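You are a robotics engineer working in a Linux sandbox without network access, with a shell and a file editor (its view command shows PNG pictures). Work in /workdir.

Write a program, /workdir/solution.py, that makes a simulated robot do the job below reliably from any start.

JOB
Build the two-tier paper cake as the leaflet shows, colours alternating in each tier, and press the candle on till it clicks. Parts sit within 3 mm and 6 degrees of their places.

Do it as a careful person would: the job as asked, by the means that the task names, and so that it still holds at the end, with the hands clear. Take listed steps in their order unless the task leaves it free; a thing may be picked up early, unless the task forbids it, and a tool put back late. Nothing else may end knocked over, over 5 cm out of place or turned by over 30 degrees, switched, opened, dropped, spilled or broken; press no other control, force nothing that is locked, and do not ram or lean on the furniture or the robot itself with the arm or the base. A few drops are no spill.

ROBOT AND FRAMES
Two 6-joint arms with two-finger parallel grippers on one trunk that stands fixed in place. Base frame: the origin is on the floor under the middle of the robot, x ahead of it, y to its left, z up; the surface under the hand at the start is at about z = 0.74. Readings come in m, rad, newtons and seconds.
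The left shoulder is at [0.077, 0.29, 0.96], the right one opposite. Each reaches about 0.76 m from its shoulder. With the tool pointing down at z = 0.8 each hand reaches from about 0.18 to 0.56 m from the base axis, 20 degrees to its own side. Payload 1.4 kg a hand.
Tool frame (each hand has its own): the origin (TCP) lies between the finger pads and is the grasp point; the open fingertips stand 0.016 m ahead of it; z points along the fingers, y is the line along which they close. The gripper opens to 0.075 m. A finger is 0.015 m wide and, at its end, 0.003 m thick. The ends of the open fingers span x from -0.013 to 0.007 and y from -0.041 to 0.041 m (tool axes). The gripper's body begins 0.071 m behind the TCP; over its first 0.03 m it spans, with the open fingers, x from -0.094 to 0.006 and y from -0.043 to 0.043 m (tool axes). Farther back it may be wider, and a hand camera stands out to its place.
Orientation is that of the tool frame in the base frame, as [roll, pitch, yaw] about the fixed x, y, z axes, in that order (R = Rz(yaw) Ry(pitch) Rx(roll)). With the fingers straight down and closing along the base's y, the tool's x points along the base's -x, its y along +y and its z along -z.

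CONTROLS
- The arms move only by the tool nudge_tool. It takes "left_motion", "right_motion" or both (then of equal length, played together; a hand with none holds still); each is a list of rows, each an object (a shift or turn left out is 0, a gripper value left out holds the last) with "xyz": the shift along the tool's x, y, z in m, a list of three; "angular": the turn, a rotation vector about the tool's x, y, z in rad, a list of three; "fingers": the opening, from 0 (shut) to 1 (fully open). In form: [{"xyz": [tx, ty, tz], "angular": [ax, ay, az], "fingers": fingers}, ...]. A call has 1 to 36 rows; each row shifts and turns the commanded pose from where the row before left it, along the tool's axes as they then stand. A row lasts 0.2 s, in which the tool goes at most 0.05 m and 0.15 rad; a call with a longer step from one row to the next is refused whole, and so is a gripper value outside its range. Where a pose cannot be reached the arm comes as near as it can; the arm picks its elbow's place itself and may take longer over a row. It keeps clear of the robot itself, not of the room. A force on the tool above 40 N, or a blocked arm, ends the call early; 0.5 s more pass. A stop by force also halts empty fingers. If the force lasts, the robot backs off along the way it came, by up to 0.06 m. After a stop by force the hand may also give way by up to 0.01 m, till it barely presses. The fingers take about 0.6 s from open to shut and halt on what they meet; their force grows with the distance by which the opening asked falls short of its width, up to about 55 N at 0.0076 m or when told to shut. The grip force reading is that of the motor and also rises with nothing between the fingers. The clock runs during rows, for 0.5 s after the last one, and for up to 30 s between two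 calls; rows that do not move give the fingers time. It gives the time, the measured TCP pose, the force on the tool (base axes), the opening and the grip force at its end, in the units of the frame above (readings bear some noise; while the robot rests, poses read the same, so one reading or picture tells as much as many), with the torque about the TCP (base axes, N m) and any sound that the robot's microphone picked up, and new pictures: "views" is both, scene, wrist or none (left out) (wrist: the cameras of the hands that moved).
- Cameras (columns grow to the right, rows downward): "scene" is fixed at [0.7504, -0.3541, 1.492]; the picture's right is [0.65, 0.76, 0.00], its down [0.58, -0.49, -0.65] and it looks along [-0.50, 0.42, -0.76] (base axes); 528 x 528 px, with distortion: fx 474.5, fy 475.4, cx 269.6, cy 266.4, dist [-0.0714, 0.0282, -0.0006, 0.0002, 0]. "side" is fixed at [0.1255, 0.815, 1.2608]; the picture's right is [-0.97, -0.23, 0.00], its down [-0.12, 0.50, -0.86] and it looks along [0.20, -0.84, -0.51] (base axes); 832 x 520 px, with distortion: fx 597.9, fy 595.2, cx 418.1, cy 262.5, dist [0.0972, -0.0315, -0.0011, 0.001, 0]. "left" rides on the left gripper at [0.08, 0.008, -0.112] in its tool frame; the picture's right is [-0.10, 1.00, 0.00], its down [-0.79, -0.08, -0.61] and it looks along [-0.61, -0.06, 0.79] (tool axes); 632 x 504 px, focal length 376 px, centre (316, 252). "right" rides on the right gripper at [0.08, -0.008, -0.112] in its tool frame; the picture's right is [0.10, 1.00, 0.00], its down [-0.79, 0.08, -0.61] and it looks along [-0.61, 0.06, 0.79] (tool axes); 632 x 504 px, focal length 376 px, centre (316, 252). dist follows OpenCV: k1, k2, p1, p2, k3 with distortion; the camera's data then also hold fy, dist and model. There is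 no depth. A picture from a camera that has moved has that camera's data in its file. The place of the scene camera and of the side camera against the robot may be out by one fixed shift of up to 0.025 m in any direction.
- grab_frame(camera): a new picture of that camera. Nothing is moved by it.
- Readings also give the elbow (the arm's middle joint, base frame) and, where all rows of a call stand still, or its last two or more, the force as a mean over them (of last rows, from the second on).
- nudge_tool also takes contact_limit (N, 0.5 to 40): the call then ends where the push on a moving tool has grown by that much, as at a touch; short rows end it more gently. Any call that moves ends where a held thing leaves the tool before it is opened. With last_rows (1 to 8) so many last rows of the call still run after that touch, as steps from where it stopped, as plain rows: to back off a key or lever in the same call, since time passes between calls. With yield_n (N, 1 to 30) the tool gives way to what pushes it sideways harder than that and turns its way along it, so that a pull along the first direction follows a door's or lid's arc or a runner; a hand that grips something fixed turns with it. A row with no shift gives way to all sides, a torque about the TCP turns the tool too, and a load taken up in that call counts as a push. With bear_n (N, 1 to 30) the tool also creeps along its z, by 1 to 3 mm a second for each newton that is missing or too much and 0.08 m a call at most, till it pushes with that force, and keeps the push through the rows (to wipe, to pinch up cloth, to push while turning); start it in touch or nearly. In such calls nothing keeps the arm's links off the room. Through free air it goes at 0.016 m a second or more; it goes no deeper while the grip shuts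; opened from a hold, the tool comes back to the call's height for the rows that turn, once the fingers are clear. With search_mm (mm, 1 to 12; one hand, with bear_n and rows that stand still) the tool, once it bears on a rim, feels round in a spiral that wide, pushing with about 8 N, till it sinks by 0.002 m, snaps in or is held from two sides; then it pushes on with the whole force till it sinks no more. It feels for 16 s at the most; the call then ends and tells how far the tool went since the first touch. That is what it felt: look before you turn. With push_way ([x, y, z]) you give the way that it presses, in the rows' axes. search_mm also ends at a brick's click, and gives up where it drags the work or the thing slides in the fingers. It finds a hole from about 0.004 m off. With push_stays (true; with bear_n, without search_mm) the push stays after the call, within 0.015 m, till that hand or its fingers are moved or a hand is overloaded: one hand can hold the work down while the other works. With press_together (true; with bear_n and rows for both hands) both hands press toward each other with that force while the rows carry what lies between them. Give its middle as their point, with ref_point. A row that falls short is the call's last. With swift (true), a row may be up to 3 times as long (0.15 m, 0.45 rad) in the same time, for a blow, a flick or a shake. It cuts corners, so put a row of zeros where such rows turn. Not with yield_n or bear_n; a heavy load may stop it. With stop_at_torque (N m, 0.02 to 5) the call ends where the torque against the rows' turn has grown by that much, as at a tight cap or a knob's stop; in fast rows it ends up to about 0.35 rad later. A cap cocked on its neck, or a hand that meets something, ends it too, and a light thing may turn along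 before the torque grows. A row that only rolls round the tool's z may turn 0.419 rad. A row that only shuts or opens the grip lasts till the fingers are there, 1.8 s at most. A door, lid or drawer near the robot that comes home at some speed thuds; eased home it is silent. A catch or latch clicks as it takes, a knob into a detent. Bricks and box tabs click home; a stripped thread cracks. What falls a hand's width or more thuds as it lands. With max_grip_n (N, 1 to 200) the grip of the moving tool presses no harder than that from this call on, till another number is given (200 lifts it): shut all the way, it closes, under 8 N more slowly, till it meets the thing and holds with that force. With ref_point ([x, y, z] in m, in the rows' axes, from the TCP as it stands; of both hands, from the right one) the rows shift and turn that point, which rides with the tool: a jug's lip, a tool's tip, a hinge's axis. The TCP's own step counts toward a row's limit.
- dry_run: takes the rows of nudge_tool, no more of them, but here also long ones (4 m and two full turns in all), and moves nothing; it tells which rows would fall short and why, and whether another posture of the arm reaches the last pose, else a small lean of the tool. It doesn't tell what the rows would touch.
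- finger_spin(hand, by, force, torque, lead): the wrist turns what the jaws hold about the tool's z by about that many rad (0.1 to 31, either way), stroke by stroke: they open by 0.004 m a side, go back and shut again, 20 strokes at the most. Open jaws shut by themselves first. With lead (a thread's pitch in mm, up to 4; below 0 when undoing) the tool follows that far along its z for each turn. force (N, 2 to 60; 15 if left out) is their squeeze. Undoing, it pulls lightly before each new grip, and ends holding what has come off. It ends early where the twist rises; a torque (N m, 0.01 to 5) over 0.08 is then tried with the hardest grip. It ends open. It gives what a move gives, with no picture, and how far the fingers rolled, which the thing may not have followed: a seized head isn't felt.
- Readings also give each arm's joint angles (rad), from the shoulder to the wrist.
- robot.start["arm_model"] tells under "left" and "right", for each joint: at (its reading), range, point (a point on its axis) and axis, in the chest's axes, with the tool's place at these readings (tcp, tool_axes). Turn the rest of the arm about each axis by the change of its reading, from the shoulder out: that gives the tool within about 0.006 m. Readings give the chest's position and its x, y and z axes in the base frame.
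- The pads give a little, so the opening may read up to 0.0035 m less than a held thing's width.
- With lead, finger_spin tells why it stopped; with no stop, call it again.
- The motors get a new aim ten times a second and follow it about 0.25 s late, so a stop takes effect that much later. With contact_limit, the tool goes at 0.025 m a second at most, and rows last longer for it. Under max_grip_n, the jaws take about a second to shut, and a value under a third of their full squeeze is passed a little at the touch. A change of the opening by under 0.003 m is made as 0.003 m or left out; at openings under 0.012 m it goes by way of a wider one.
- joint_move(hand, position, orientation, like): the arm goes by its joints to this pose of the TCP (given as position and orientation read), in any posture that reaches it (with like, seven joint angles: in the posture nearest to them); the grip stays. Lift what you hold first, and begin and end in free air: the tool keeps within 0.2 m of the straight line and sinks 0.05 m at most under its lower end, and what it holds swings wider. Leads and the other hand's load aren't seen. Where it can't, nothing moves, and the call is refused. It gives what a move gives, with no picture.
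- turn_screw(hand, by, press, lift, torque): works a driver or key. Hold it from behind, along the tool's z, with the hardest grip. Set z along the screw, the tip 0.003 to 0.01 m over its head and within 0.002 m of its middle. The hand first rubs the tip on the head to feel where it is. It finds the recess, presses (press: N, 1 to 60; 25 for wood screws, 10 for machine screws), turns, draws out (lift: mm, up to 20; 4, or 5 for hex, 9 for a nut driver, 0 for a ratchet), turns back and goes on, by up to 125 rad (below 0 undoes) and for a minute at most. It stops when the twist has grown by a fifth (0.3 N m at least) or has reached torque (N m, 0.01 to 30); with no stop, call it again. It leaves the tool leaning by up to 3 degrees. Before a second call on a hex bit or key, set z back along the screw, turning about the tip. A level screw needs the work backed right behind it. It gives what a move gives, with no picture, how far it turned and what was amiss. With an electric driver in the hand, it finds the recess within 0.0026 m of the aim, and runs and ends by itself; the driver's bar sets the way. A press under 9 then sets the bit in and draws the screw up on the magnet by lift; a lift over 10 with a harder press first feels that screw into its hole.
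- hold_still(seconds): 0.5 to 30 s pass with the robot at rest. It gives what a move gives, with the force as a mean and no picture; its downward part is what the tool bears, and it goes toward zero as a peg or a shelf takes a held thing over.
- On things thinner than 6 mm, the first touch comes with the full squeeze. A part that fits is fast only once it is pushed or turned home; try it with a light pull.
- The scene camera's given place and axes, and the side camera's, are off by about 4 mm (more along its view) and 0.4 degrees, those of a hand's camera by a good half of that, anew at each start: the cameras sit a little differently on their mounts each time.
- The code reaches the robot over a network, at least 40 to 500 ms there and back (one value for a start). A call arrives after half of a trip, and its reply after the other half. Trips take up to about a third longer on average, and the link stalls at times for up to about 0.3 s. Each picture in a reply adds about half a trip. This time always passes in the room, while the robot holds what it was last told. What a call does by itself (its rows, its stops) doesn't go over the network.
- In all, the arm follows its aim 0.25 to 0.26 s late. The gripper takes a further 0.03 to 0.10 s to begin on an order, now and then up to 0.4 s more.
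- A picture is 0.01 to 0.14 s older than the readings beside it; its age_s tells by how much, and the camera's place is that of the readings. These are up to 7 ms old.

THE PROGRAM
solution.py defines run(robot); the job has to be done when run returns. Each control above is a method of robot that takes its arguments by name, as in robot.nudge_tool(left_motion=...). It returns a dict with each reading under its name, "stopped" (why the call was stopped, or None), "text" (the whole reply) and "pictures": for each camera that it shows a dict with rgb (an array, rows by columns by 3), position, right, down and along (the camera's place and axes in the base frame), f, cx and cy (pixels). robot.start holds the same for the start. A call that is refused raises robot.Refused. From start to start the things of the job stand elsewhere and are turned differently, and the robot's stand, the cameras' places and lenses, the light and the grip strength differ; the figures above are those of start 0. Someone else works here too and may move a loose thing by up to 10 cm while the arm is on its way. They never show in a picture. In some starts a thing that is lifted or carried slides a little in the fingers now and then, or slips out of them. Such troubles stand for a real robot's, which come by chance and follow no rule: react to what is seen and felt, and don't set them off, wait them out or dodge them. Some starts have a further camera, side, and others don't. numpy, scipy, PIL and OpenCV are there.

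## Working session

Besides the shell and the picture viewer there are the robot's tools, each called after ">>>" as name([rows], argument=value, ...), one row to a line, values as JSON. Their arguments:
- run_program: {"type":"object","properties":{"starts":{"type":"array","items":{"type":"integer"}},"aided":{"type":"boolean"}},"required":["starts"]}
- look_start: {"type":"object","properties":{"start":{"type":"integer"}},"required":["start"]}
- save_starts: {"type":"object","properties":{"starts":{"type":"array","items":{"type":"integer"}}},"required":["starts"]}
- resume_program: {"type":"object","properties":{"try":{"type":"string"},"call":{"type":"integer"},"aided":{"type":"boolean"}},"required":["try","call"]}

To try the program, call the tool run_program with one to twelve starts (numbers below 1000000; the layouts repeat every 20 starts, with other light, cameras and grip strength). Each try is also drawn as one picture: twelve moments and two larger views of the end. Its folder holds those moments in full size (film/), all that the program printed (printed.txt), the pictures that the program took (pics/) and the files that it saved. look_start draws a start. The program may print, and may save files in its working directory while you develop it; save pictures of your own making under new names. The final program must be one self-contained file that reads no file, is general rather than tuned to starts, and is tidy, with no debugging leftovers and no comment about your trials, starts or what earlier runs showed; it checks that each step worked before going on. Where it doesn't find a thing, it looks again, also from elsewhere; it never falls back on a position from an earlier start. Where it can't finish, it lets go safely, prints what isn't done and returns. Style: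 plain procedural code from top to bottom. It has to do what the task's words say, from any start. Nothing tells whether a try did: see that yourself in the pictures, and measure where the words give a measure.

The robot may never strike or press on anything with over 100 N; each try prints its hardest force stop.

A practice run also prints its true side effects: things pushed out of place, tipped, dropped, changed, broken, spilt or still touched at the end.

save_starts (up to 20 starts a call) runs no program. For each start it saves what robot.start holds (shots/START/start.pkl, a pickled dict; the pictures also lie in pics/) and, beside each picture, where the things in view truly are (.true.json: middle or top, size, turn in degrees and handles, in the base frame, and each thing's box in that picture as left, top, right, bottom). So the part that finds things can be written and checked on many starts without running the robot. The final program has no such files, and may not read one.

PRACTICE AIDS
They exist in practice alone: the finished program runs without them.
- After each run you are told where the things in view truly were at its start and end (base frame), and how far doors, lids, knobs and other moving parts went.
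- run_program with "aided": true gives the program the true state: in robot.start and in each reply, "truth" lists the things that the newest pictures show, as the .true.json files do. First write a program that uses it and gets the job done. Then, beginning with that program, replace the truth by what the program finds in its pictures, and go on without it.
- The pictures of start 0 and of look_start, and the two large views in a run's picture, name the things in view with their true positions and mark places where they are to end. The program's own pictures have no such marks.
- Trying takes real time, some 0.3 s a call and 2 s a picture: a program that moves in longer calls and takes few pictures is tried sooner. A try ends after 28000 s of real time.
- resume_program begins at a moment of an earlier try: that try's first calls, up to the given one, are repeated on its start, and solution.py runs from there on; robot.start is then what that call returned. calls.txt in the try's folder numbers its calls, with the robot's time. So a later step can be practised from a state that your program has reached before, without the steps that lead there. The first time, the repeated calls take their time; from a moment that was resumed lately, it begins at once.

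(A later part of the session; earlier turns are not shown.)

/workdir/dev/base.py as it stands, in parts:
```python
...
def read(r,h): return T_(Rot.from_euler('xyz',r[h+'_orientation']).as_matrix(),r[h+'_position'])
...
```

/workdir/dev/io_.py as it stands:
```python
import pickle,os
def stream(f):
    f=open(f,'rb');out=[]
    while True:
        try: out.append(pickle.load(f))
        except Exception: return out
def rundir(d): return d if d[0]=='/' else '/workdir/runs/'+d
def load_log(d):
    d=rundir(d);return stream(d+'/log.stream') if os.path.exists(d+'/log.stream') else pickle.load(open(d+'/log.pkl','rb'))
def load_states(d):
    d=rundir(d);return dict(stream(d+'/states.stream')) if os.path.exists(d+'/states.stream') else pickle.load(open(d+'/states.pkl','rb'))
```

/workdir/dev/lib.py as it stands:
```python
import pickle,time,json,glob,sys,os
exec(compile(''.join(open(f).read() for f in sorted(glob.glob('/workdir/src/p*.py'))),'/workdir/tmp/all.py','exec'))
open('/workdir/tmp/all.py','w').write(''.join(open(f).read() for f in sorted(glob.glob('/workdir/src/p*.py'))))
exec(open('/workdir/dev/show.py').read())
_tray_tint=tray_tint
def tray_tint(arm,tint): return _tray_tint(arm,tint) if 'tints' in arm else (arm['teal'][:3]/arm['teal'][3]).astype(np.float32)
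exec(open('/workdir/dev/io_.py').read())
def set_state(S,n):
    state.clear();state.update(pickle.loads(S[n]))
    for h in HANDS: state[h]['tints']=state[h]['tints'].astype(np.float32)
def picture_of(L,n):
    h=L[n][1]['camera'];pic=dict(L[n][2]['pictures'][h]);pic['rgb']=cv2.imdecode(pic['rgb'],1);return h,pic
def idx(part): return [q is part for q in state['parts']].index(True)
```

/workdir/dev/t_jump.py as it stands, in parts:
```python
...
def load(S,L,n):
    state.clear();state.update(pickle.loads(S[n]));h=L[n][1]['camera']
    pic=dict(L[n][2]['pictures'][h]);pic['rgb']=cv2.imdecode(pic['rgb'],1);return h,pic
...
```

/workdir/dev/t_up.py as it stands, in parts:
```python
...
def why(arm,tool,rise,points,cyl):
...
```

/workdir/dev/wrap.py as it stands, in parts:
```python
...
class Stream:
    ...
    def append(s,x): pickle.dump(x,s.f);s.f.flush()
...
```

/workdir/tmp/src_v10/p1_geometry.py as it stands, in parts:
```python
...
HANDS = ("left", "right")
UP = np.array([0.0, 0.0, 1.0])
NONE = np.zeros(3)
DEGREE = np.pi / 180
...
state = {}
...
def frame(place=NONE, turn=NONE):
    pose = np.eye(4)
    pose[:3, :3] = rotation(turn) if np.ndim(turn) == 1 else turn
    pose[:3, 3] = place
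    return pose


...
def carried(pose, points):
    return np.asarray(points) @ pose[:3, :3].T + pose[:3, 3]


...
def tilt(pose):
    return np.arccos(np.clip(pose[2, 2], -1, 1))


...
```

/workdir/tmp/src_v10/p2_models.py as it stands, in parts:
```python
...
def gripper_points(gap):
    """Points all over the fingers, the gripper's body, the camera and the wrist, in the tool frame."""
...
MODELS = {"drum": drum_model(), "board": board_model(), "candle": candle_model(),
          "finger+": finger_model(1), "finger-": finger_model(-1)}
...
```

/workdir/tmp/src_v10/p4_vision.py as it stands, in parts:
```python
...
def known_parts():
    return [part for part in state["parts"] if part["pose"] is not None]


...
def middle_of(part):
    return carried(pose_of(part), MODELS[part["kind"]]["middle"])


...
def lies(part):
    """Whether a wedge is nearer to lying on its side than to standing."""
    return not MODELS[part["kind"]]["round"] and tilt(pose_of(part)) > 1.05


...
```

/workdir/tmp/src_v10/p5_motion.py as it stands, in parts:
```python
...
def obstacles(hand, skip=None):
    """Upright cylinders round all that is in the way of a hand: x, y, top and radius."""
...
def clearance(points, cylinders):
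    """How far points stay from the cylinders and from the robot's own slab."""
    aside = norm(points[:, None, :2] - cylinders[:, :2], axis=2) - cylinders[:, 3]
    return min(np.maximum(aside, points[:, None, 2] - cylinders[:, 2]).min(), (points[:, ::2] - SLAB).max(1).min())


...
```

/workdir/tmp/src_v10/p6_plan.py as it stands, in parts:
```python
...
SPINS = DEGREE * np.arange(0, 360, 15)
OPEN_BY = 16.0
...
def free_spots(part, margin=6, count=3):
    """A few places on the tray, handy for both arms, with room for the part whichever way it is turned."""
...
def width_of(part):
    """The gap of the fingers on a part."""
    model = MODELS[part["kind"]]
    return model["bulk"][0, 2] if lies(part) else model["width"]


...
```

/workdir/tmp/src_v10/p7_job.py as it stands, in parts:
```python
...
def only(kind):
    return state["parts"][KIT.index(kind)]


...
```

```bash
cd /workdir && cat src/p1_geometry.py src/p2_models.py src/p3_arms.py
```

```text
"""Build the two-tier paper cake and press the candle on.

The hand cameras fit outline models of the parts. One Kalman filter holds the poses of the
parts together with the errors of both arms, so every picture also calibrates the arm.
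Lengths are in millimetres and angles in radians.
"""
from itertools import product

import cv2
import numpy as np
from numpy.linalg import inv, norm
from scipy.optimize import linear_sum_assignment
from scipy.spatial.transform import Rotation

HANDS = ("left", "right")
UP = np.array([0.0, 0.0, 1.0])
NONE = np.zeros(3)
DEGREE = np.pi / 180
TRAY_HEIGHT = 745.0

state = {}


# ---------------------------------------------------------------- frames

def rotation(vector):
    return cv2.Rodrigues(np.array(vector, float))[0]


def rotation_vector(matrix):
    return Rotation.from_matrix(matrix[:3, :3]).as_rotvec()


def frame(place=NONE, turn=NONE):
    pose = np.eye(4)
    pose[:3, :3] = rotation(turn) if np.ndim(turn) == 1 else turn
    pose[:3, 3] = place
    return pose


def shifted(pose, shift):
    return frame(shift) @ pose


def carried(pose, points):
    return np.asarray(points) @ pose[:3, :3].T + pose[:3, 3]


def skew(v):
    return np.array([[0, -v[2], v[1]], [v[2], 0, -v[0]], [-v[1], v[0], 0]])


def adjoint(pose):
    """Map a small shift and turn in the axes of pose to a twist about the base origin."""
    matrix = np.zeros((6, 6))
    matrix[:3, :3] = matrix[3:, 3:] = pose[:3, :3]
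    matrix[:3, 3:] = skew(pose[:3, 3]) @ pose[:3, :3]
    return matrix


def angle_about(axis, a, b):
    return np.arctan2(axis @ skew(a) @ b, a @ b - (a @ axis) * (b @ axis))


def wrapped(angle):
    return (angle + np.pi) % (2 * np.pi) - np.pi


def heading(pose):
    return np.arctan2(pose[1, 0], pose[0, 0])


def tilt(pose):
    return np.arccos(np.clip(pose[2, 2], -1, 1))


def between(a, b, share):
    turn = rotation_vector(a[:3, :3].T @ b[:3, :3])
    return frame(a[:3, 3] + share * (b[:3, 3] - a[:3, 3]), a[:3, :3] @ rotation(share * turn))


# ---------------------------------------------------------------- models of the parts

# log(R/G), log(B/G) and log(G) against the tray's teal, then the spread of each
COLOURS = {
    "any": (0.00, 0.00, 0.00, 9.0, 9.0, 9.0),
    "paint": (0.00, 0.00, 0.00, 9.0, 9.0, 9.0),
    "teal": (0.00, 0.00, -0.10, 0.06, 0.06, 0.6),
    "gold": (0.45, -0.77, -0.35, 0.10, 0.14, 0.8),
    "paper": (0.23, -0.05, 0.05, 0.09, 0.11, 0.6),
    "tube": (0.23, -0.08, -0.30, 0.10, 0.14, 0.7),
    "wood": (0.40, -0.35, -0.40, 0.13, 0.18, 0.8),
    "blue": (-0.25, 0.37, -0.65, 0.16, 0.11, 0.8),
    "wax": (-0.03, 0.22, -0.45, 0.22, 0.13, 0.8),
    "flame": (0.70, -1.10, -0.45, 0.14, 0.30, 0.8),
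    "finger": (0.22, -0.05, -1.60, 0.16, 0.16, 0.6),
    "pink": (0.61, 0.13, -0.25, 0.12, 0.07, 0.7),
    "pink rose": (1.30, 0.28, -1.60, 0.30, 0.16, 0.8),
    "brown": (0.55, -0.20, -0.95, 0.09, 0.08, 0.6),
    "brown rose": (0.30, -0.18, -0.40, 0.10, 0.09, 0.7),
    "yellow": (0.37, -0.90, -0.05, 0.08, 0.16, 0.65),
    "yellow rose": (0.85, -0.69, -0.90, 0.18, 0.20, 0.7),
    "white": (0.24, -0.03, 0.05, 0.07, 0.06, 0.6),
    "white rose": (0.76, 0.20, -0.90, 0.18, 0.10, 0.7),
}
COLOUR_TABLE = np.array(list(COLOURS.values()), np.float32)
COLOUR = {name: index for index, name in enumerate(COLOURS)}


def line(a, b, count, inward, facing, colour):
    """Outline samples: point, tangent, way into the coloured face, face normal, colour."""
    a, b = np.array(a, float), np.array(b, float)
    return [np.r_[a + (i + 0.5) / count * (b - a), (b - a) / norm(b - a), inward, facing, COLOUR[colour]]
            for i in range(count)]


def spokes(count, half=np.pi):
    angles = ((np.arange(count) + 0.5) / count * 2 - 1) * half
    return np.c_[np.cos(angles), np.sin(angles), np.zeros(count)]


def circle(radius, z, count, inward, facing, colour, x=0.0, half=np.pi):
    """As line; inward is (radial, upward) and facing is radial."""
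    return [np.r_[radius * out + (x, 0, z), skew(UP) @ out, inward[0] * out + inward[1] * UP,
                  facing * out, COLOUR[colour]] for out in spokes(count, half)]


def patch(radii, z, count, colour, x=0.0, half=np.pi, sign=1):
    """Samples of a level face: point and colour; a negative colour must be absent there."""
    return [np.r_[radius * out + (x, 0, z), sign * COLOUR[colour]]
            for radius in radii for out in spokes(count, half)]


def prism(corners, low, high):
    """A convex solid as planes: outward normal and offset."""
    corners = np.array(corners, float)[:, :2]
    sides = np.roll(corners, -1, 0) - corners
    normals = np.c_[sides[:, 1], -sides[:, 0]] / norm(sides, axis=1)[:, None]
    walls = np.c_[normals, np.zeros(len(corners)), (normals * corners).sum(1)]
    return np.vstack([walls, (0, 0, 1, high), (0, 0, -1, -low)])


def cylinder(radius, low, high, x=0.0, count=12):
    return prism(radius * spokes(count) + (x, 0, 0), low, high)


def wedge_model(colour, tip, corner, radius, height, rose_x):
    rose, rose_top = colour + " rose", height + 13.7
    bend = ((radius - corner[0]) ** 2 + corner[1] ** 2) / (2 * (radius - corner[0]))
    half, count = np.arcsin(corner[1] / bend), round(radius / 4.3)
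    edges = circle(bend, height, count, (-1, 0), 0, colour, radius - bend, half)
    edges += line((tip[0], -tip[1], height), (*tip, height), 3, (1, 0, 0), NONE, colour)
    edges += circle(9.3, height, 16, (0, 1), 1, rose, rose_x)
    edges += [np.r_[edge[:2], 0, edge[3:9], -UP, COLOUR["any"]] for edge in edges[:count]]
    faces = patch([3], rose_top, 4, rose, rose_x) + patch([6.5], rose_top, 8, rose, rose_x)
    faces += patch([radius + 5], height, 5, colour, half=0.35, sign=-1)
    for side in (-1, 1):
        a, b = np.array([tip[0], side * tip[1], 0]), np.array([corner[0], side * corner[1], 0])
        out = side * skew(UP) @ (b - a) / norm(b - a)
        top = height * UP
        edges += line(a + top, b + top, count, -out, NONE, colour) + line(a, b, count, UP, out, "any")
        for foot in (a, b):
            edges += line(foot, foot + top, 6, (0.6 * radius, 0, 0) - foot, NONE, "any")
        for share in np.linspace(0.1, 0.92, 8):
            point = a + share * (b - a) + top
            faces += [np.r_[point - 3.5 * out, COLOUR[colour]], np.r_[point + 4 * out, -COLOUR[colour]]]
    skin = sum((patch([radius], z, 5, colour, half=0.3) for z in (4, height - 2)), [])
    skin += sum((patch([0.45 * radius, 0.9 * radius], z, 3, colour, half=0.35) for z in (0, height)), [])
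    outline = np.vstack([(*tip, 0), (tip[0], -tip[1], 0),
                         bend * spokes(5, half * 1.25) + (radius - bend, 0, 0)])
    return {"edges": np.array(edges), "faces": np.array(faces), "skin": np.array(skin), "round": False,
            "posts": [(rose_x, 9.3, height + 2, rose_top - 2, 3, rose)],
            "solids": [prism(outline, 0, height), cylinder(9, height, rose_top, rose_x)],
            "bulk": np.array([(rose_x, 9, rose_top), (0.67 * radius, 1.15 * corner[1], height - 4),
                              (0.33 * radius, 18, height - 4)]),
            "middle": np.array([(tip[0] + radius) / 2, 0, height / 2]), "size": radius * 0.53,
            "grip": np.array([rose_x, 0, height + 2.5]), "width": 18.0, "height": height,
            "aside": radius / (4 if colour in ("brown", "white") else 8), "rise": 60.0}


def plate_model(radius, floor, rim, hub, hub_top):
    inner, outer, rim_top = rim
    count = round(radius * 1.25)
    edges = circle(radius, 0, count, (0, 1), 1, "any")
    edges += circle(outer, rim_top, count, (-1, 0), 0, "paper") + circle(inner, rim_top, count, (1, 0), 0, "paper")
    edges += circle(inner, floor, count, (-1, 0), -1, "gold")
    edges += circle(hub, hub_top, 20, (-1, 0), 0, "paper") + circle(hub, floor, 20, (1, 0), 1, "gold")
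    faces = patch([inner * 0.6, inner - 7], floor, 20, "gold") + patch([hub - 3.5], hub_top, 6, "paper")
    faces += patch([radius + 8], 0, 20, "gold", sign=-1)
    return {"edges": np.array(edges), "faces": np.array(faces), "skin": np.array(faces[:20]), "round": True,
            "posts": [(0, hub, floor, hub_top, 10, "tube")],
            "solids": [cylinder(hub, floor, hub_top), cylinder(radius - 0.5, 0, floor - 0.5, count=24)],
            "bulk": np.array([(0, radius, rim_top), (0, hub, hub_top)]),
            "middle": np.array([0, 0, floor]), "size": radius, "floor": floor, "rim": rim_top, "hub": hub_top}


def drum_model():
    model = plate_model(96.6, 12.1, (86.7, 90.4, 18.9), 12.5, 52.3)
    model["posts"] += [(0, 4, 52.3, 103, 12, "wood"), (0, 4, 104, 113, 6, "wood")]
    model["solids"].append(cylinder(4, 52.3, 118))
    return {**model, "bulk": np.vstack([model["bulk"], (0, 4, 118)])}


def board_model():
    model = plate_model(56.2, 3.0, (52.4, 55.8, 8.9), 10.55, 50.6)
    model["edges"] = np.vstack([model["edges"], circle(4.4, 50.6, 12, (1, 0), 0, "paper")])
    return {**model, "grip": np.array([0, 0, 32.0]), "width": 21.1, "aside": 0.0, "rise": 78.0, "hover": 14.0,
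            "stub": 8.0}


def candle_model():
    edges = circle(11, 0, 20, (0, 1), 1, "any") + circle(11, 3.85, 20, (-1, 0), -1, "gold")
    edges += circle(7.4, 3.85, 16, (0, 1), 1, "blue") + circle(7.4, 45.1, 16, (-1, 0), 0, "blue")
    edges += circle(7.5, 15, 14, (0, -1), 1, "blue") + circle(7.5, 37.5, 14, (0, 1), 1, "blue")
    faces = sum((patch([4], z, 4, "wax") for z in (10, 18, 26, 34)), []) + patch([4], 41, 6, "blue")
    faces += patch([1], 58, 3, "flame") + patch([14], 4, 8, "blue", sign=-1)
    return {"edges": np.array(edges), "faces": np.array(faces), "skin": np.array(patch([7.4], 25, 8, "wax")),
            "round": True, "posts": [(0, 7.4, 3.85, 45.1, 16, "wax"), (0, 4.1, 53, 58, 3, "flame")],
            "solids": [cylinder(7.4, 3.85, 45.1), cylinder(4, 45.1, 67), cylinder(11, 0, 3.85)],
            "bulk": np.array([(0, 11, 67)]),
            "middle": np.array([0, 0, 25.0]), "size": 14.0, "grip": np.array([0, 0, 7.0]), "width": 14.8,
            "aside": 0.0, "rise": 42.0, "hover": 28.0}


def finger_model(side):
    inward = np.array([0, -side, 0])
    edges = line((6.8, side * 2.7, 15.8), (6.8, side * 7.5, -11.2), 12, inward, NONE, "finger")
    edges += line((6.8, side * 7.5, -11.2), (6.8, side * 19, -38.7), 11, inward, NONE, "finger")
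    edges += line((6.8, 0, 15.8), (6.8, side * 2.7, 15.8), 2, -UP, NONE, "finger")
    edges += line((6.8, 0, 15.8), (-5.8, 0, 15.8), 5, -inward, NONE, "finger")
    edges += line((-5.8, 0, 15.8), (-40.1, side * 1.5, -24.2), 16, -inward, NONE, "finger")
    return {"edges": np.array(edges), "posts": [], "middle": NONE}


def gripper_solids(gap):
    """The fingers and the body of the gripper, in the tool frame."""
    solids = [np.array([(1, 0, 0, 7), (-1, 0, 0, 94), (0, 1, 0, 48), (0, -1, 0, 48), (0, 0, 1, -58), (0, 0, -1, 200)])]
    for side in (-1, 1):
        for thick, slope, low, high in ((5.6, 0.18, -11.5, 16), (2.8, 0.42, -60, -11.5)):
            planes = np.array([(1, 0, 0, 7), (-1, 0, 0.95, 22), (0, 0, 1, high), (0, 0, -1, -low),
                               (0, -side, 0, -gap / 2), (0, side, slope, gap / 2 + thick)])
            solids.append(planes / norm(planes[:, :3], axis=1)[:, None])
    return solids


def gripper_points(gap):
    """Points all over the fingers, the gripper's body, the camera and the wrist, in the tool frame."""
    points = [(x, y, z) for x in np.linspace(-94, 7, 11) for y in np.linspace(-48, 48, 11) for z in (-71, -105)]
    points += [(x, y, z) for x in np.linspace(15, 110, 10) for y in np.linspace(-32, 32, 7)
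               for z in (-112 + 0.7 * max(min(x, 95) - 70, 0), -135)]
    points += [(x, y, z) for x in (-80, -44, -8) for y in (-36, 0, 36) for z in (-135, -170, -200)]
    for z in np.linspace(16, -68, 11):
        thick = max(5.6 - 0.18 * z, 2.8 - 0.42 * z)
        points += [(x, side * (gap / 2 + y), z) for x in np.linspace(0.95 * z - 22, 7, int(3 + (16 - z) / 9))
                   for y in (0, thick / 2, thick) for side in (-1, 1)]
    return np.array(points)


MODELS = {"drum": drum_model(), "board": board_model(), "candle": candle_model(),
          "finger+": finger_model(1), "finger-": finger_model(-1)}
LARGE, SMALL = ("pink", "brown"), ("yellow", "white")
MODELS.update({name: wedge_model(name, (12.2, 5.07), (78.55, 32.59), 85, 39.7, 68.9) for name in LARGE})
MODELS.update({name: wedge_model(name, (11.6, 6.06), (45.27, 25.47), 52, 31.7, 36.3) for name in SMALL})
KIT = ["drum"] + 4 * ["pink"] + 4 * ["brown"] + ["board"] + 3 * ["yellow"] + 3 * ["white"] + ["candle"]


# ---------------------------------------------------------------- arms

# The errors of an arm, as the filter holds them.
OFFSET, SAG, STAND, PLAY, MOUNT = slice(0, 6), slice(6, 12), slice(12, 18), slice(18, 24), slice(24, 30)
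ERROR_SPREAD = np.r_[[0.035] * 6, 0, 2e-5, 3e-5, 8e-5, 8e-5, 0, [20] * 3, [0.012] * 3,
                     [0.6] * 3, [0.0035] * 3, [1.5] * 3, [0.003] * 3]
ARM_SIZE = len(ERROR_SPREAD)
JOINTS = [0, 1, 3, 4, 5, 6]
LEAST_BEND, LEAST_ELBOW = 0.25, 0.56
# A joint starts to turn when its aim is FRICTION away from the middle of its dead band, which lies at LEAD.
FRICTION = np.array([0.008, 0.019, 0.015, 0.015, 0.013, 0.016])
LEAD = np.array([0, -0.004, -0.001, -0.002, 0, 0])
STIFFNESS = 1000 * np.array([72, 72, 72, 24, 10, 10])


def read_pose(reply, hand):
    turn = Rotation.from_euler("xyz", reply[hand + "_orientation"]).as_matrix()
    return frame(1000 * np.array(reply[hand + "_position"]), turn)


def camera_pose(picture):
    axes = np.transpose([picture["right"], picture["down"], picture["along"]])
    return frame(1000 * np.array(picture["position"]), Rotation.from_matrix(axes).as_matrix())


def load_arm(start, hand):
    model, chest = start["arm_model"][hand], np.array(start["chest position"])
    axes = np.array(model["axis"])[JOINTS]
    axes /= norm(axes, axis=1)[:, None]
    points = 1000 * (np.array(model["point"])[JOINTS] + chest)
    tool = Rotation.from_matrix(np.transpose(model["tool_axes"])).as_matrix()
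    first = HANDS.index(hand) * ARM_SIZE
    return {"at": np.array(model["at"])[JOINTS], "range": np.array(model["range"])[JOINTS],
            "axes": axes, "points": points, "tool": frame(1000 * (model["tcp"] + chest), tool),
            "wrist": points[5] + axes[5] * (axes[5] @ (points[4] - points[5])),
            "mount": inv(read_pose(start, hand)) @ camera_pose(start["pictures"][hand]),
            "errors": np.zeros(ARM_SIZE), "columns": slice(first, first + ARM_SIZE),
            "command": read_pose(start, hand), "lead": LEAD.copy(), "friction": FRICTION.copy(),
            "tints": np.zeros((0, 3), np.float32)}


def chain(arm, joints):
    """The tool's pose by the arm model, and the twist of each joint."""
    pose, twists = np.eye(4), np.zeros((6, 6))
    for i, (axis, point) in enumerate(zip(arm["axes"], arm["points"])):
        twists[3:, i] = pose[:3, :3] @ axis
        twists[:3, i] = skew(carried(pose, point)) @ twists[3:, i]
        turn = rotation(axis * (joints[i] - arm["at"][i]))
        pose = pose @ frame(point - turn @ point, turn)
    return pose @ arm["tool"], twists


def model_joints(arm, tool, bend=0.02):
    """Invert chain. A pose beyond reach is drawn in till the elbow has this bend; also give by how much."""
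    (swing, pitch, _, _, yaw, roll), points = arm["axes"], arm["points"]
    motion = tool @ inv(arm["tool"])
    wrist = carried(motion, arm["wrist"]) - points[0]
    base = angle_about(swing, arm["wrist"] - points[0], wrist)
    back = rotation(-base * swing)
    turn = back @ motion[:3, :3]
    total = angle_about(pitch, skew(pitch) @ roll, skew(pitch) @ turn @ roll)
    turn = rotation(-total * pitch) @ turn
    fifth = angle_about(yaw, roll, turn @ roll)
    sixth = angle_about(roll, yaw, rotation(-fifth * yaw) @ turn @ yaw)
    upper, fore = points[2] - points[1], points[3] - points[2]
    span = points[0] + back @ wrist + rotation(total * pitch) @ (points[3] - arm["wrist"]) - points[1]
    squares, product = upper @ upper + fore @ fore, 2 * norm(upper) * norm(fore)
    room = np.sqrt(max(squares + product * np.cos(bend) - span[2] ** 2, 1.0))
    short = max(norm(span[:2]) - room, 0.0)
    span[:2] *= 1 - short / norm(span[:2])
    elbow = np.arccos(np.clip((span @ span - squares) / product, -1, 1)) - angle_about(pitch, upper, fore)
    shoulder = angle_about(pitch, upper + rotation(elbow * pitch) @ fore, span)
    joints = arm["at"] + (base, shoulder, elbow, total - shoulder - elbow, fifth, sixth)
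    return wrapped(joints), short


def levers(arm, joints):
    """How fast each joint lifts the gripper's weight."""
    pose, twists = chain(arm, joints)
    return twists[2] - skew(carried(pose, (-40, 0, -100)))[2] @ twists[3:]


def friction_at(arm, joints):
    """The shoulder's friction grows with its load."""
    return arm["friction"] * (1, 0.37 + abs(levers(arm, joints)[1]) / 475, 1, 1, 1, 1)


def corrections(arm):
    errors, shoulder = arm["errors"], frame(arm["points"][0])
    return shoulder @ frame(*errors[STAND].reshape(2, 3)) @ inv(shoulder), frame(*errors[PLAY].reshape(2, 3))


def true_tool(arm, joints):
    """The tool's true pose at these readings, and its twist for each error of the arm."""
    lever, (stand, play) = levers(arm, joints), corrections(arm)
    pose, twists = chain(arm, joints + arm["errors"][OFFSET] + arm["errors"][SAG] * lever)
    pose, twists = stand @ pose @ play, adjoint(stand) @ twists
    return pose, np.hstack([twists, twists * lever, adjoint(frame(arm["points"][0])), adjoint(pose), np.zeros((6, 6))])


def joints_for(arm, tool):
    """Invert true_tool; also give how far the pose lies beyond reach."""
    stand, play = corrections(arm)
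    joints, short = model_joints(arm, inv(stand) @ tool @ inv(play), LEAST_BEND)
    joints = joints - arm["errors"][OFFSET]
    return joints - arm["errors"][SAG] * levers(arm, joints), short


def joint_room(arm, joints):
    return min((joints - arm["range"][:, 0]).min(), (arm["range"][:, 1] - joints).min())


def joints_now(hand):
    return model_joints(state[hand], read_pose(state["reply"], hand))[0]


def tool_now(hand):
    return true_tool(state[hand], joints_now(hand))[0]


def gap_now(hand):
    return 1000 * state["reply"][hand + "_finger_gap"]
```

```bash
cd /workdir && cat dev/t_up.py | head -24; cat > dev/t_up4.py <<'EOF'
exec(open('/workdir/dev/lib.py').read())
import re
out=[]
for d in sorted(glob.glob('/workdir/runs/04[01]_*')):
    lines=[l.split() for l in open(d+'/trace.txt') if ' UPRIGHT ' in l]
    if not lines: continue
    S=load_states(d);seen=[]
    for l in lines:
        key='plan'+l[0]
        if key not in S or not l[3].isdigit(): continue
        set_state(S,key);p=state['parts'][int(l[3])]
        m=middle_of(p)
        if not lies(p) or any(norm(m-s)<15 for s in seen): continue
        seen.append(m);out.append((d,key,int(l[3]),S[key]));print(d[-3:],key,p['kind'],m.round(0),l[4:7])
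pickle.dump(out,open('/workdir/tmp/ups2.pkl','wb'))
EOF
OMP_NUM_THREADS=1 python3 dev/t_up4.py
```

```text
exec(open('/workdir/dev/lib.py').read())
import collections,re
def reaches(*a): return True
def why(arm,tool,rise,points,cyl):
    high,short=joints_for(arm,shifted(tool,rise*UP))
    if short>0 or high[2]<LEAST_ELBOW: return 'reach'
    low=joints_for(arm,tool)[0]
    if min(joint_room(arm,high),joint_room(arm,low))<.07:
        r=np.minimum(np.minimum(high-arm['range'][:,0],arm['range'][:,1]-high),np.minimum(low-arm['range'][:,0],arm['range'][:,1]-low));return 'joint%d'%r.argmin()
    P_=carried(tool,points)
    if clearance(P_,cyl[:1])<4: return 'floor'
    if clearance(P_,cyl)<4: return 'parts'
    return 'ok'
CS=[]
for d in sorted(sum((glob.glob('/workdir/runs/%s*'%p) for p in sys.argv[1:]),[])):
    S=load_states(d);last=None
    for line in open(d+'/trace.txt'):
        w=line.split()
        if len(w)>3 and w[2]=='ROUND': last=int(w[3])
        if len(w)>3 and w[2]=='PLAN' and last:
            key=max((k for k in S if str(k).startswith('plan') and int(k[4:])<=int(w[0])),key=lambda k:int(k[4:]));set_state(S,key);p=state['parts'][last]
            if tilt(p['pose'])<1.2: continue
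            CS.append((d[-12:],key,last,S[key]))
            model=MODELS[p['kind']];pts=gripper_points(model['width']+OPEN_BY);grip={"grip":np.maximum(model["grip"],28*UP)}
346 plan164 pink [490. -21. 781.] ['left', 'cost', '4.3']
346 plan197 pink [554. 446. 764.] ['left', 'cost', '4.0']
346 plan366 pink [528. 443. 763.] ['left', 'cost', '3.8']
347 plan135 pink [531. 178. 764.] ['None']
348 plan675 white [411. 262. 766.] ['left', 'cost', '3.3']
349 plan469 pink [528. 288. 783.] ['None']
350 plan155 pink [461.  -4. 764.] ['None']
351 plan173 pink [389. 195. 783.] ['left', 'cost', '4.2']
351 plan566 yellow [374. 174. 761.] ['None']
352 plan142 pink [520. 445. 764.] ['left', 'cost', '3.5']
352 plan313 brown [489. 393. 781.] ['left', 'cost', '3.2']
353 plan170 pink [583. -87. 763.] ['right', 'cost', '5.4']
353 plan360 brown [601. 381. 763.] ['left', 'cost', '3.5']
353 plan384 brown [432. 415. 764.] ['left', 'cost', '3.1']
353 plan568 yellow [583. 299. 766.] ['left', 'cost', '3.7']
```

```bash
cd /workdir && cat > dev/t_up5.py <<'EOF'
exec(open('/workdir/dev/t_up.py').read().split('CS=[]')[0])
for d,key,i,st in pickle.load(open('/workdir/tmp/ups2.pkl','rb')):
    if d[-3:]+key not in ('347plan135','349plan469','350plan155','351plan566'): continue
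    set_state({0:st},0);part=state['parts'][i]
    model, points = MODELS[part["kind"]], gripper_points(width_of(part)+OPEN_BY)
    spots=free_spots(part,-8,12)
    print(d[-3:],key,part['kind'],middle_of(part).round(0),'axis',part['pose'][:3,2].round(2),'x',part['pose'][:3,0].round(2),'drum',middle_of(only('drum')).round(0),'spots',len(spots))
    print('   near',[(p['kind'],middle_of(p)[:2].round(0).tolist()) for p in known_parts() if p is not part and p['seat'] is None and norm(middle_of(p)-middle_of(part))<130])
    for hand, side in product(HANDS, (-1, 1)):
        cyl=obstacles(hand,part)
        sideways = frame(NONE, (side * np.pi / 2, 0, 0)) @ frame(-10 * UP)
        grasps = [frame((model["grip"][0], 0, width_of(part) / 2), spin * UP) @ sideways for spin in SPINS]
        o=[]
        for g in grasps:
            t=part['pose']@g
            if t[2,2]>-.5: continue
            w=why(state[hand],t,60,points,cyl)
            o.append('%.0f:%s'%(180-tilt(t)/DEGREE,w+('%.0f'%clearance(carried(t,points),cyl[1:]) if w=='parts' else '')))
        print('  ',hand,side,' '.join(o))
EOF
OMP_NUM_THREADS=1 python3 dev/t_up5.py
```

```text
347 plan135 pink [531. 178. 764.] axis [-0.87 -0.49 -0.01] x [-0.46  0.8   0.38] drum [437.  98. 757.] spots 9
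   near [('drum', [437.0, 98.0])]
   left -1 22:reach 8:reach 8:parts-0 23:parts-2 38:parts-2 53:parts-25 52:reach 37:reach
   left 1 52:reach 37:reach 22:joint5 8:joint5 8:joint5 23:joint5 38:joint5 53:joint5
   right -1 22:reach 8:reach 8:reach 23:reach 38:reach 53:reach 52:reach 37:reach
   right 1 52:reach 37:reach 22:reach 8:reach 8:reach 23:reach 38:reach 53:reach
349 plan469 pink [528. 288. 783.] axis [-0.21 -0.98 -0.02] x [ 0.19 -0.02 -0.98] drum [438. -29. 757.] spots 9
   near [('brown', [514.0, 220.0])]
   left -1 49:reach 34:reach 19:reach 4:reach 11:parts-11 26:parts-12 41:parts-13 56:floor
   left 1 49:reach 34:reach 19:joint5 4:joint5 11:joint5 26:joint5 41:joint5 56:joint5
   right -1 49:reach 34:reach 19:reach 4:reach 11:reach 26:reach 41:reach 56:reach
   right 1 49:reach 34:reach 19:reach 4:reach 11:reach 26:reach 41:reach 56:reach
350 plan155 pink [461.  -4. 764.] axis [-0.7   0.71 -0.  ] x [0.66 0.65 0.37] drum [381.  94. 757.] spots 9
   near [('drum', [381.0, 94.0]), ('candle', [435.0, -86.0])]
   left -1 22:parts-5 7:parts1 8:parts1 23:parts-1 38:reach 53:reach 52:parts-11 37:parts-8
   left 1 52:parts-15 37:parts-1 22:parts-1 7:parts1 8:parts-0 23:reach 38:reach 53:reach
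   right -1 22:joint5 7:joint5 8:joint5 23:reach 38:reach 53:reach 52:joint5 37:joint5
   right 1 52:parts-15 37:parts-1 22:parts-1 7:reach 8:reach 23:reach 38:reach 53:reach
351 plan566 yellow [374. 174. 761.] axis [-0.95 -0.32  0.01] x [ 0.29 -0.83  0.49] drum [323.  58. 757.] spots 12
   near [('drum', [323.0, 58.0])]
   left -1 46:joint3 31:parts-27 16:parts-16 1:parts-10 14:parts-6 29:parts-3 44:parts-0 59:floor
   left 1 29:parts-3 44:parts-0 59:floor 46:joint5 31:joint5 16:joint5 1:joint5 14:joint5
   right -1 46:joint5 31:joint5 16:joint5 1:reach 14:reach 29:reach 44:reach 59:reach
   right 1 29:reach 44:reach 59:reach 46:parts-21 31:parts-10 16:reach 1:reach 14:reach
```

```bash
cd /workdir && sed -n 1,330p src/p4_vision.py
```

```text
# ---------------------------------------------------------------- the filter

SIZE = 2 * ARM_SIZE + 6 * len(KIT)
FIT_SLACK = np.diag(np.r_[[0.15] * 3, [0.003] * 3] ** 2)
GOOD_MATCH, FAIR_MATCH = 0.58, 0.5


def start_filter(start):
    state.update(reply=start, spread=np.zeros((SIZE, SIZE)), parts=[], tray=np.zeros((0, 2), np.float32))
    for hand in HANDS:
        arm = state[hand] = load_arm(start, hand)
        arm["last_look"] = joints_now(hand)
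        pose, twists = true_tool(arm, arm["last_look"])
        rows = (inv(adjoint(pose)) @ twists)[:3]
        state["spread"][arm["columns"], arm["columns"]] = np.linalg.solve(
            np.eye(ARM_SIZE) + np.diag(ERROR_SPREAD ** 2) @ rows.T @ rows / 10 ** 2, np.diag(ERROR_SPREAD ** 2))
    for index, kind in enumerate(KIT):
        first = 2 * ARM_SIZE + 6 * index
        state["parts"].append({"kind": kind, "pose": None, "hand": None, "doubt": True, "fell": False, "match": None,
                               "shown": 0, "seat": None, "fixes": 0, "failed": [],
                               "columns": slice(first, first + 6)})


def known_parts():
    return [part for part in state["parts"] if part["pose"] is not None]


def pose_of(part):
    return tool_now(part["hand"]) @ part["pose"] if part["hand"] else part["pose"]


def middle_of(part):
    return carried(pose_of(part), MODELS[part["kind"]]["middle"])


def centre_of(part):
    return part["pose"] @ frame(MODELS[part["kind"]]["middle"])


def turn_between(kind, a, b):
    return tilt(inv(a) @ b) if MODELS[kind]["round"] else norm(rotation_vector(inv(a) @ b))


def lies(part):
    """Whether a wedge is nearer to lying on its side than to standing."""
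    return not MODELS[part["kind"]]["round"] and tilt(pose_of(part)) > 1.05


def loosen(parts, pivot, spreads):
    """Allow that parts have moved as one, by about these shifts along and turns about the axes of pivot."""
    link = np.zeros((SIZE, 6))
    for part in parts:
        link[part["columns"]] = adjoint(inv(centre_of(part)) @ pivot) * spreads
        link[part["columns"]][5] *= not MODELS[part["kind"]]["round"]
    state["spread"] += link @ link.T


def loosen_level(parts, shift, turn, upward=0.0, tip=0.0):
    loosen(parts, centre_of(parts[0]), (shift, shift, upward, tip, tip, turn))


def put(part, pose):
    """Set the pose of a part afresh."""
    part["pose"] = pose
    state["spread"][part["columns"]] = state["spread"][:, part["columns"]] = 0
    loosen_level([part], 0.1, 0.002, 0.15, 0.002)


def pads_of(part):
    """A frame between the pads, with y along their line of closing and z along the held part's upright."""
    up = part["pose"][:3, 2]
    return frame((0.5, 0, 9), (0, np.arctan2(up[0], up[2]), 0))


def forget_play(hand):
    """What the arm model misses holds only near the posture in which it was seen."""
    arm, joints = state[hand], joints_now(hand)
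    keep = 0.95 * np.exp(-norm(joints - arm["last_look"]) / 0.7)
    columns = np.arange(SIZE)[arm["columns"]][PLAY]
    arm["last_look"] = joints
    arm["errors"][PLAY] *= keep
    state["spread"][columns] *= keep
    state["spread"][:, columns] *= keep
    state["spread"][columns, columns] += (1 - keep ** 2) * ERROR_SPREAD[PLAY] ** 2


def snapshot():
    return (state["spread"].copy(), [state[hand]["errors"].copy() for hand in HANDS],
            [part["pose"] for part in state["parts"]])


def restore(saved):
    state["spread"] = saved[0].copy()
    for hand, errors in zip(HANDS, saved[1]):
        state[hand]["errors"] = errors.copy()
    for part, pose in zip(state["parts"], saved[2]):
        part["pose"] = pose


def advance(step):
    for hand in HANDS:
        state[hand]["errors"] += step[state[hand]["columns"]]
    for part in known_parts():
        middle = MODELS[part["kind"]]["middle"]
        shift, turn = step[part["columns"]].reshape(2, 3)
        part["pose"] = part["pose"] @ frame(middle + shift, turn) @ frame(-middle)


def filter_step(terms, taken):
    """The step that best meets the terms, after the step already taken, and the new spread."""
    weight, pull = np.zeros((SIZE, SIZE)), np.zeros(SIZE)
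    for link, rows, misses, weights in terms:
        local = (rows.T * weights) @ rows
        slack = link.T @ inv(np.eye(6) + local @ FIT_SLACK)
        weight += slack @ local @ link
        pull += slack @ ((rows.T * weights) @ misses)
    spread = np.linalg.solve(np.eye(SIZE) + state["spread"] @ weight, state["spread"])
    spread = (spread + spread.T) / 2
    return spread @ (pull + weight @ taken) - taken, spread


# ---------------------------------------------------------------- seeing

def tray_tint(arm, tint):
    """The tray's tint in a hand's camera: the least red of the tints that fill much of its first pictures."""
    if len(arm["tints"]) < 30000:
        samples = tint[::8, ::8].reshape(-1, 3)
        arm["tints"] = np.vstack([arm["tints"], samples[samples[:, 2] > np.percentile(samples[:, 2], 80) - 1.2]])
    samples = arm["tints"]
    counts = cv2.GaussianBlur(np.histogram2d(samples[:, 0], samples[:, 1], 100, 2 * [(-1, 1)])[0], (0, 0), 1.5)
    peaks = np.argwhere((counts == cv2.dilate(counts, np.ones((5, 5)))) & (counts > 0.1 * counts.max()))
    return np.median(samples[(abs(samples[:, :2] - (peaks[0] / 50 - 0.99)) < 0.1).all(1)], 0)


def make_view(hand, picture):
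    arm, rgb = state[hand], picture["rgb"].astype(np.float32)
    logs = np.log(cv2.GaussianBlur(rgb, (0, 0), 0.8) + 4)
    tint = np.dstack([logs[..., 0] - logs[..., 1], logs[..., 2] - logs[..., 1], logs[..., 1]])
    view = {"hand": hand, "tint": tint - tray_tint(arm, tint), "maps": {},
            "lab": 1.4 * cv2.GaussianBlur(cv2.cvtColor(np.sqrt(rgb / 255), cv2.COLOR_RGB2Lab), (0, 0), 0.8),
            "f": picture["f"], "centre": np.array([picture["cx"], picture["cy"]]) - 0.5,
            "size": np.array(rgb.shape[1::-1]), "joints": joints_now(hand), "gap": gap_now(hand)}
    aim(view)
    return view


def solids_of(part):
    return [(pose_of(part), solid) for solid in MODELS[part["kind"]]["solids"]]


def aim(view):
    """Bring the camera of a view, and all that can hide things in it, up to the filter."""
    arm = state[view["hand"]]
    view["tool"], view["twists"] = true_tool(arm, view["joints"])
    view["camera"] = view["tool"] @ arm["mount"] @ frame(*arm["errors"][MOUNT].reshape(2, 3))
    view["near"] = [(view["tool"], solid + (0, 0, 0, 2.5)) for solid in gripper_solids(view["gap"])]
    view["far"] = [(np.eye(4), np.array([(1, 0, 0, SLAB[0]), (0, 0, 1, SLAB[1]), (0, 0, -1, -805)]))]
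    for part in known_parts():
        if part["seat"] is not None or not part["doubt"]:
            view["near" if part["hand"] else "far"] += solids_of(part)


def project(view, points):
    local = (points - view["camera"][:3, 3]) @ view["camera"][:3, :3]
    return local[..., :2] / np.maximum(local[..., 2:], 1) * view["f"] + view["centre"]


def passage(points, eye, pose, planes):
    """The shares of the way from points to the eye at which it enters and leaves a solid."""
    normals = planes[:, :3] @ pose[:3, :3].T
    start = (points - pose[:3, 3]) @ normals.T - planes[:, 3]
    change = normals @ (eye - pose[:3, 3]) - planes[:, 3] - start + 1e-9
    return np.where(change < 0, -start / change, 0).max(1), np.where(change > 0, -start / change, 1).min(1)


def in_sight(view, points, solids):
    """The indices of the points that lie in the picture with no solid before them."""
    eye, pixels = view["camera"][:3, 3], project(view, points)
    seen = np.flatnonzero(((pixels > 4) & (pixels < view["size"] - 5)).all(1))
    points = points + 2 * (eye - points) / norm(eye - points, axis=1)[:, None]
    for solid in solids:
        enter, leave = passage(points[seen], eye, *solid)
        seen = seen[enter >= leave]
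    return seen


def far_points(view, step):
    """A point far out on the ray of every so many pixels."""
    pixels = np.dstack(np.meshgrid(*(np.arange(step // 2, size, step) for size in view["size"])))
    return carried(view["camera"], 600 * np.dstack([(pixels - view["centre"]) / view["f"], np.ones(pixels.shape[:2])]))


def likeness(tint, colours):
    table = COLOUR_TABLE[colours]
    return np.exp(-0.5 * np.square((tint - table[..., :3]) / table[..., 3:]).sum(-1))


def colour_map(view, colour):
    if colour not in view["maps"]:
        view["maps"][colour] = np.sqrt(likeness(view["tint"], int(colour)))
    return view["maps"][colour]


def link_of(view, part):
    """How the filter's state moves a part against the camera, in the axes of the part."""
    columns, link = state[view["hand"]]["columns"], np.zeros((6, SIZE))
    link[:, columns][:, MOUNT] = -adjoint(view["camera"])
    if not part["hand"]:
        link[:, columns] -= view["twists"]
    centre = pose_of(part) @ frame(MODELS[part["kind"]]["middle"])
    link = inv(adjoint(centre)) @ link
    if "columns" in part:
        link[:, part["columns"]] = np.eye(6)
    return link, centre


def pixel_rows(view, centre, points, normals):
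    """How far points move along normals in the picture as their part moves."""
    local = (points - view["camera"][:3, 3]) @ view["camera"][:3, :3]
    slope = np.c_[normals, -(normals * local[:, :2]).sum(1) / local[:, 2]] * view["f"] / local[:, 2:]
    slope = slope @ view["camera"][:3, :3].T @ centre[:3, :3]
    return np.c_[slope, np.cross(carried(inv(centre), points), slope)]


def outline(view, part):
    """The visible outline of a part: points, pixels, outward normals in the picture and colours."""
    model, pose, eye = MODELS[part["kind"]], pose_of(part), view["camera"][:3, 3]
    edges = [model["edges"]]
    for x, radius, low, high, count, colour in model["posts"]:
        ray = (carried(inv(pose), eye) - (x, 0, 0)) * (1, 1, 0)
        for side in (-1, 1):
            out = rotation(side * np.arccos(min(radius / norm(ray), 1)) * UP) @ ray / norm(ray)
            edges.append(line(radius * out + (x, 0, low), radius * out + (x, 0, high), count, -out, NONE, colour))
    edges = np.vstack(edges)
    points = carried(pose, edges[:, :3])
    along, inward, facing = (edges[:, i:i + 3] @ pose[:3, :3].T for i in (3, 6, 9))
    rays = (eye - points) / norm(eye - points, axis=1)[:, None]
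    keep = (abs((along * rays).sum(1)) < 0.95) & (~facing.any(1) | ((facing * rays).sum(1) > 0.15))
    keep = np.flatnonzero(keep)
    if "columns" in part:
        keep = keep[in_sight(view, points[keep], view["near"] + view["far"] + int(part["doubt"]) * solids_of(part))]
    else:
        keep = keep[in_sight(view, points[keep], [])]
    points, along, inward = points[keep], along[keep], inward[keep]
    pixels = project(view, points)
    normals = (project(view, points + 0.1 * along) - pixels)[:, ::-1] * (1, -1)
    normals /= norm(normals, axis=1)[:, None]
    normals[((project(view, points + 0.01 * inward) - pixels) * normals).sum(1) > 0] *= -1
    if "columns" in part and lies(part):
        edges[:, 12] = COLOUR["paint"]
    return points, pixels, normals, edges[keep, 12].astype(int)


def edges_near(view, pixels, normals, colours, reach):
    """Steps in the picture along each normal: their offsets, and how well each fits the colour."""
    steps, along = np.arange(-reach - 2, reach + 3), normals[:, ::-1] * (1, -1)
    lab = tint = 0
    for aside in (-1.5, 0, 1.5):
        xy = ((pixels + aside * along)[:, None] + steps[:, None] * normals[:, None]).astype(np.float32)
        lab = lab + cv2.remap(view["lab"], xy, None, cv2.INTER_LINEAR, borderMode=cv2.BORDER_REPLICATE) / 3
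        tint = tint + cv2.remap(view["tint"], xy, None, cv2.INTER_LINEAR, borderMode=cv2.BORDER_REPLICATE) / 3
    slope = norm(lab[:, 2:] - lab[:, :-2], axis=2)
    before, here, after = slope[:, :-2], slope[:, 1:-1], slope[:, 2:]
    peak = (here > before) & (here >= after)
    offsets = steps[2:-2] + peak * 0.5 * (before - after) / np.minimum(before - 2 * here + after, -1e-6)
    inside = np.sqrt(likeness(tint[:, :-4], colours[:, None])) * np.where(colours == COLOUR["any"], 0.5, 1)[:, None]
    return offsets, peak * here ** 2 / (here ** 2 + 16) * (0.05 + 0.95 * inside)


def fit_outlines(view, parts):
    """Fit the filter to the edges in the view, and note in each part how well it matches."""
    taken, spread = np.zeros(SIZE), state["spread"]
    for shrinks in ((1, 0.7), (0.5, 0.35), (0.2, 0)):
        samples = []
        for part in parts:
            points, pixels, normals, colours = outline(view, part)
            part["match"], part["shown"] = None, np.count_nonzero(colours)
            if part["shown"] >= 14:
                link, centre = link_of(view, part)
                rows = pixel_rows(view, centre, points, normals)
                blur = np.clip(np.sqrt(((rows @ link @ state["spread"]) * (rows @ link)).sum(1)), 2, 7)
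                reach = int(3 + 2.2 * shrinks[0] * blur.max())
                samples.append((part, link, rows, colours, blur, *edges_near(view, pixels, normals, colours, reach)))
        step = np.zeros(SIZE)
        for shrink in np.repeat(shrinks, 2):
            terms = []
            for part, link, rows, colours, blur, offsets, strengths in samples:
                width = np.maximum(shrink * blur, 1)
                odds = strengths * np.exp(-0.5 * ((offsets - (rows @ (link @ step))[:, None]) / width[:, None]) ** 2)
                total = odds.sum(1)
                found = total / (total + 0.15)
                part["match"] = found[colours > 0].mean()
                terms.append((link, rows, (odds * offsets).sum(1) / (total + 1e-9), found / width ** 2))
            step, spread = filter_step(terms, taken)
        advance(step)
        taken += step
        aim(view)
    state["spread"] = spread


def open_pixels(view):
    """Where the picture is not covered by the hand or what it holds."""
    if "open" not in view:
        points = far_points(view, 4)
        mask = np.zeros(points.shape[:2], np.float32)
        mask.flat[in_sight(view, points.reshape(-1, 3), view["near"])] = 1
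        view["open"] = cv2.resize(mask, tuple(view["size"]), interpolation=cv2.INTER_NEAREST)
    return view["open"]


def colour_scores(view, faces, places, turn):
    """How well the face samples show their colours when turned and set at each of the places."""
    pixels = project(view, places[:, None] + faces[:, :3] @ rotation(turn * UP).T)
    pixels = np.clip(np.rint(pixels), 0, view["size"] - 1).astype(int)
    index = pixels[..., 1] * view["size"][0] + pixels[..., 0]
    shown, scores = open_pixels(view).ravel()[index], np.ones(len(places))
    colours = np.unique(faces[:, 3]).astype(int)
    for colour in colours:
        group = faces[:, 3] == colour
        hits = (colour_map(view, abs(colour)).ravel()[index[:, group]] * shown[:, group]).sum(1)
        count = shown[:, group].sum(1)
        if colour > 0:
            scores *= (hits / np.maximum(count, 0.6 * group.sum())) ** (1 / (colours > 0).sum())
        else:
            scores *= 1 - 0.7 * hits / np.maximum(count, 1)
    return scores


def colour_search(view, faces, pivot, radius, turn, count=1):
    """The best level moves, within a radius and a turn about pivot, of face samples: (score, move)."""
```

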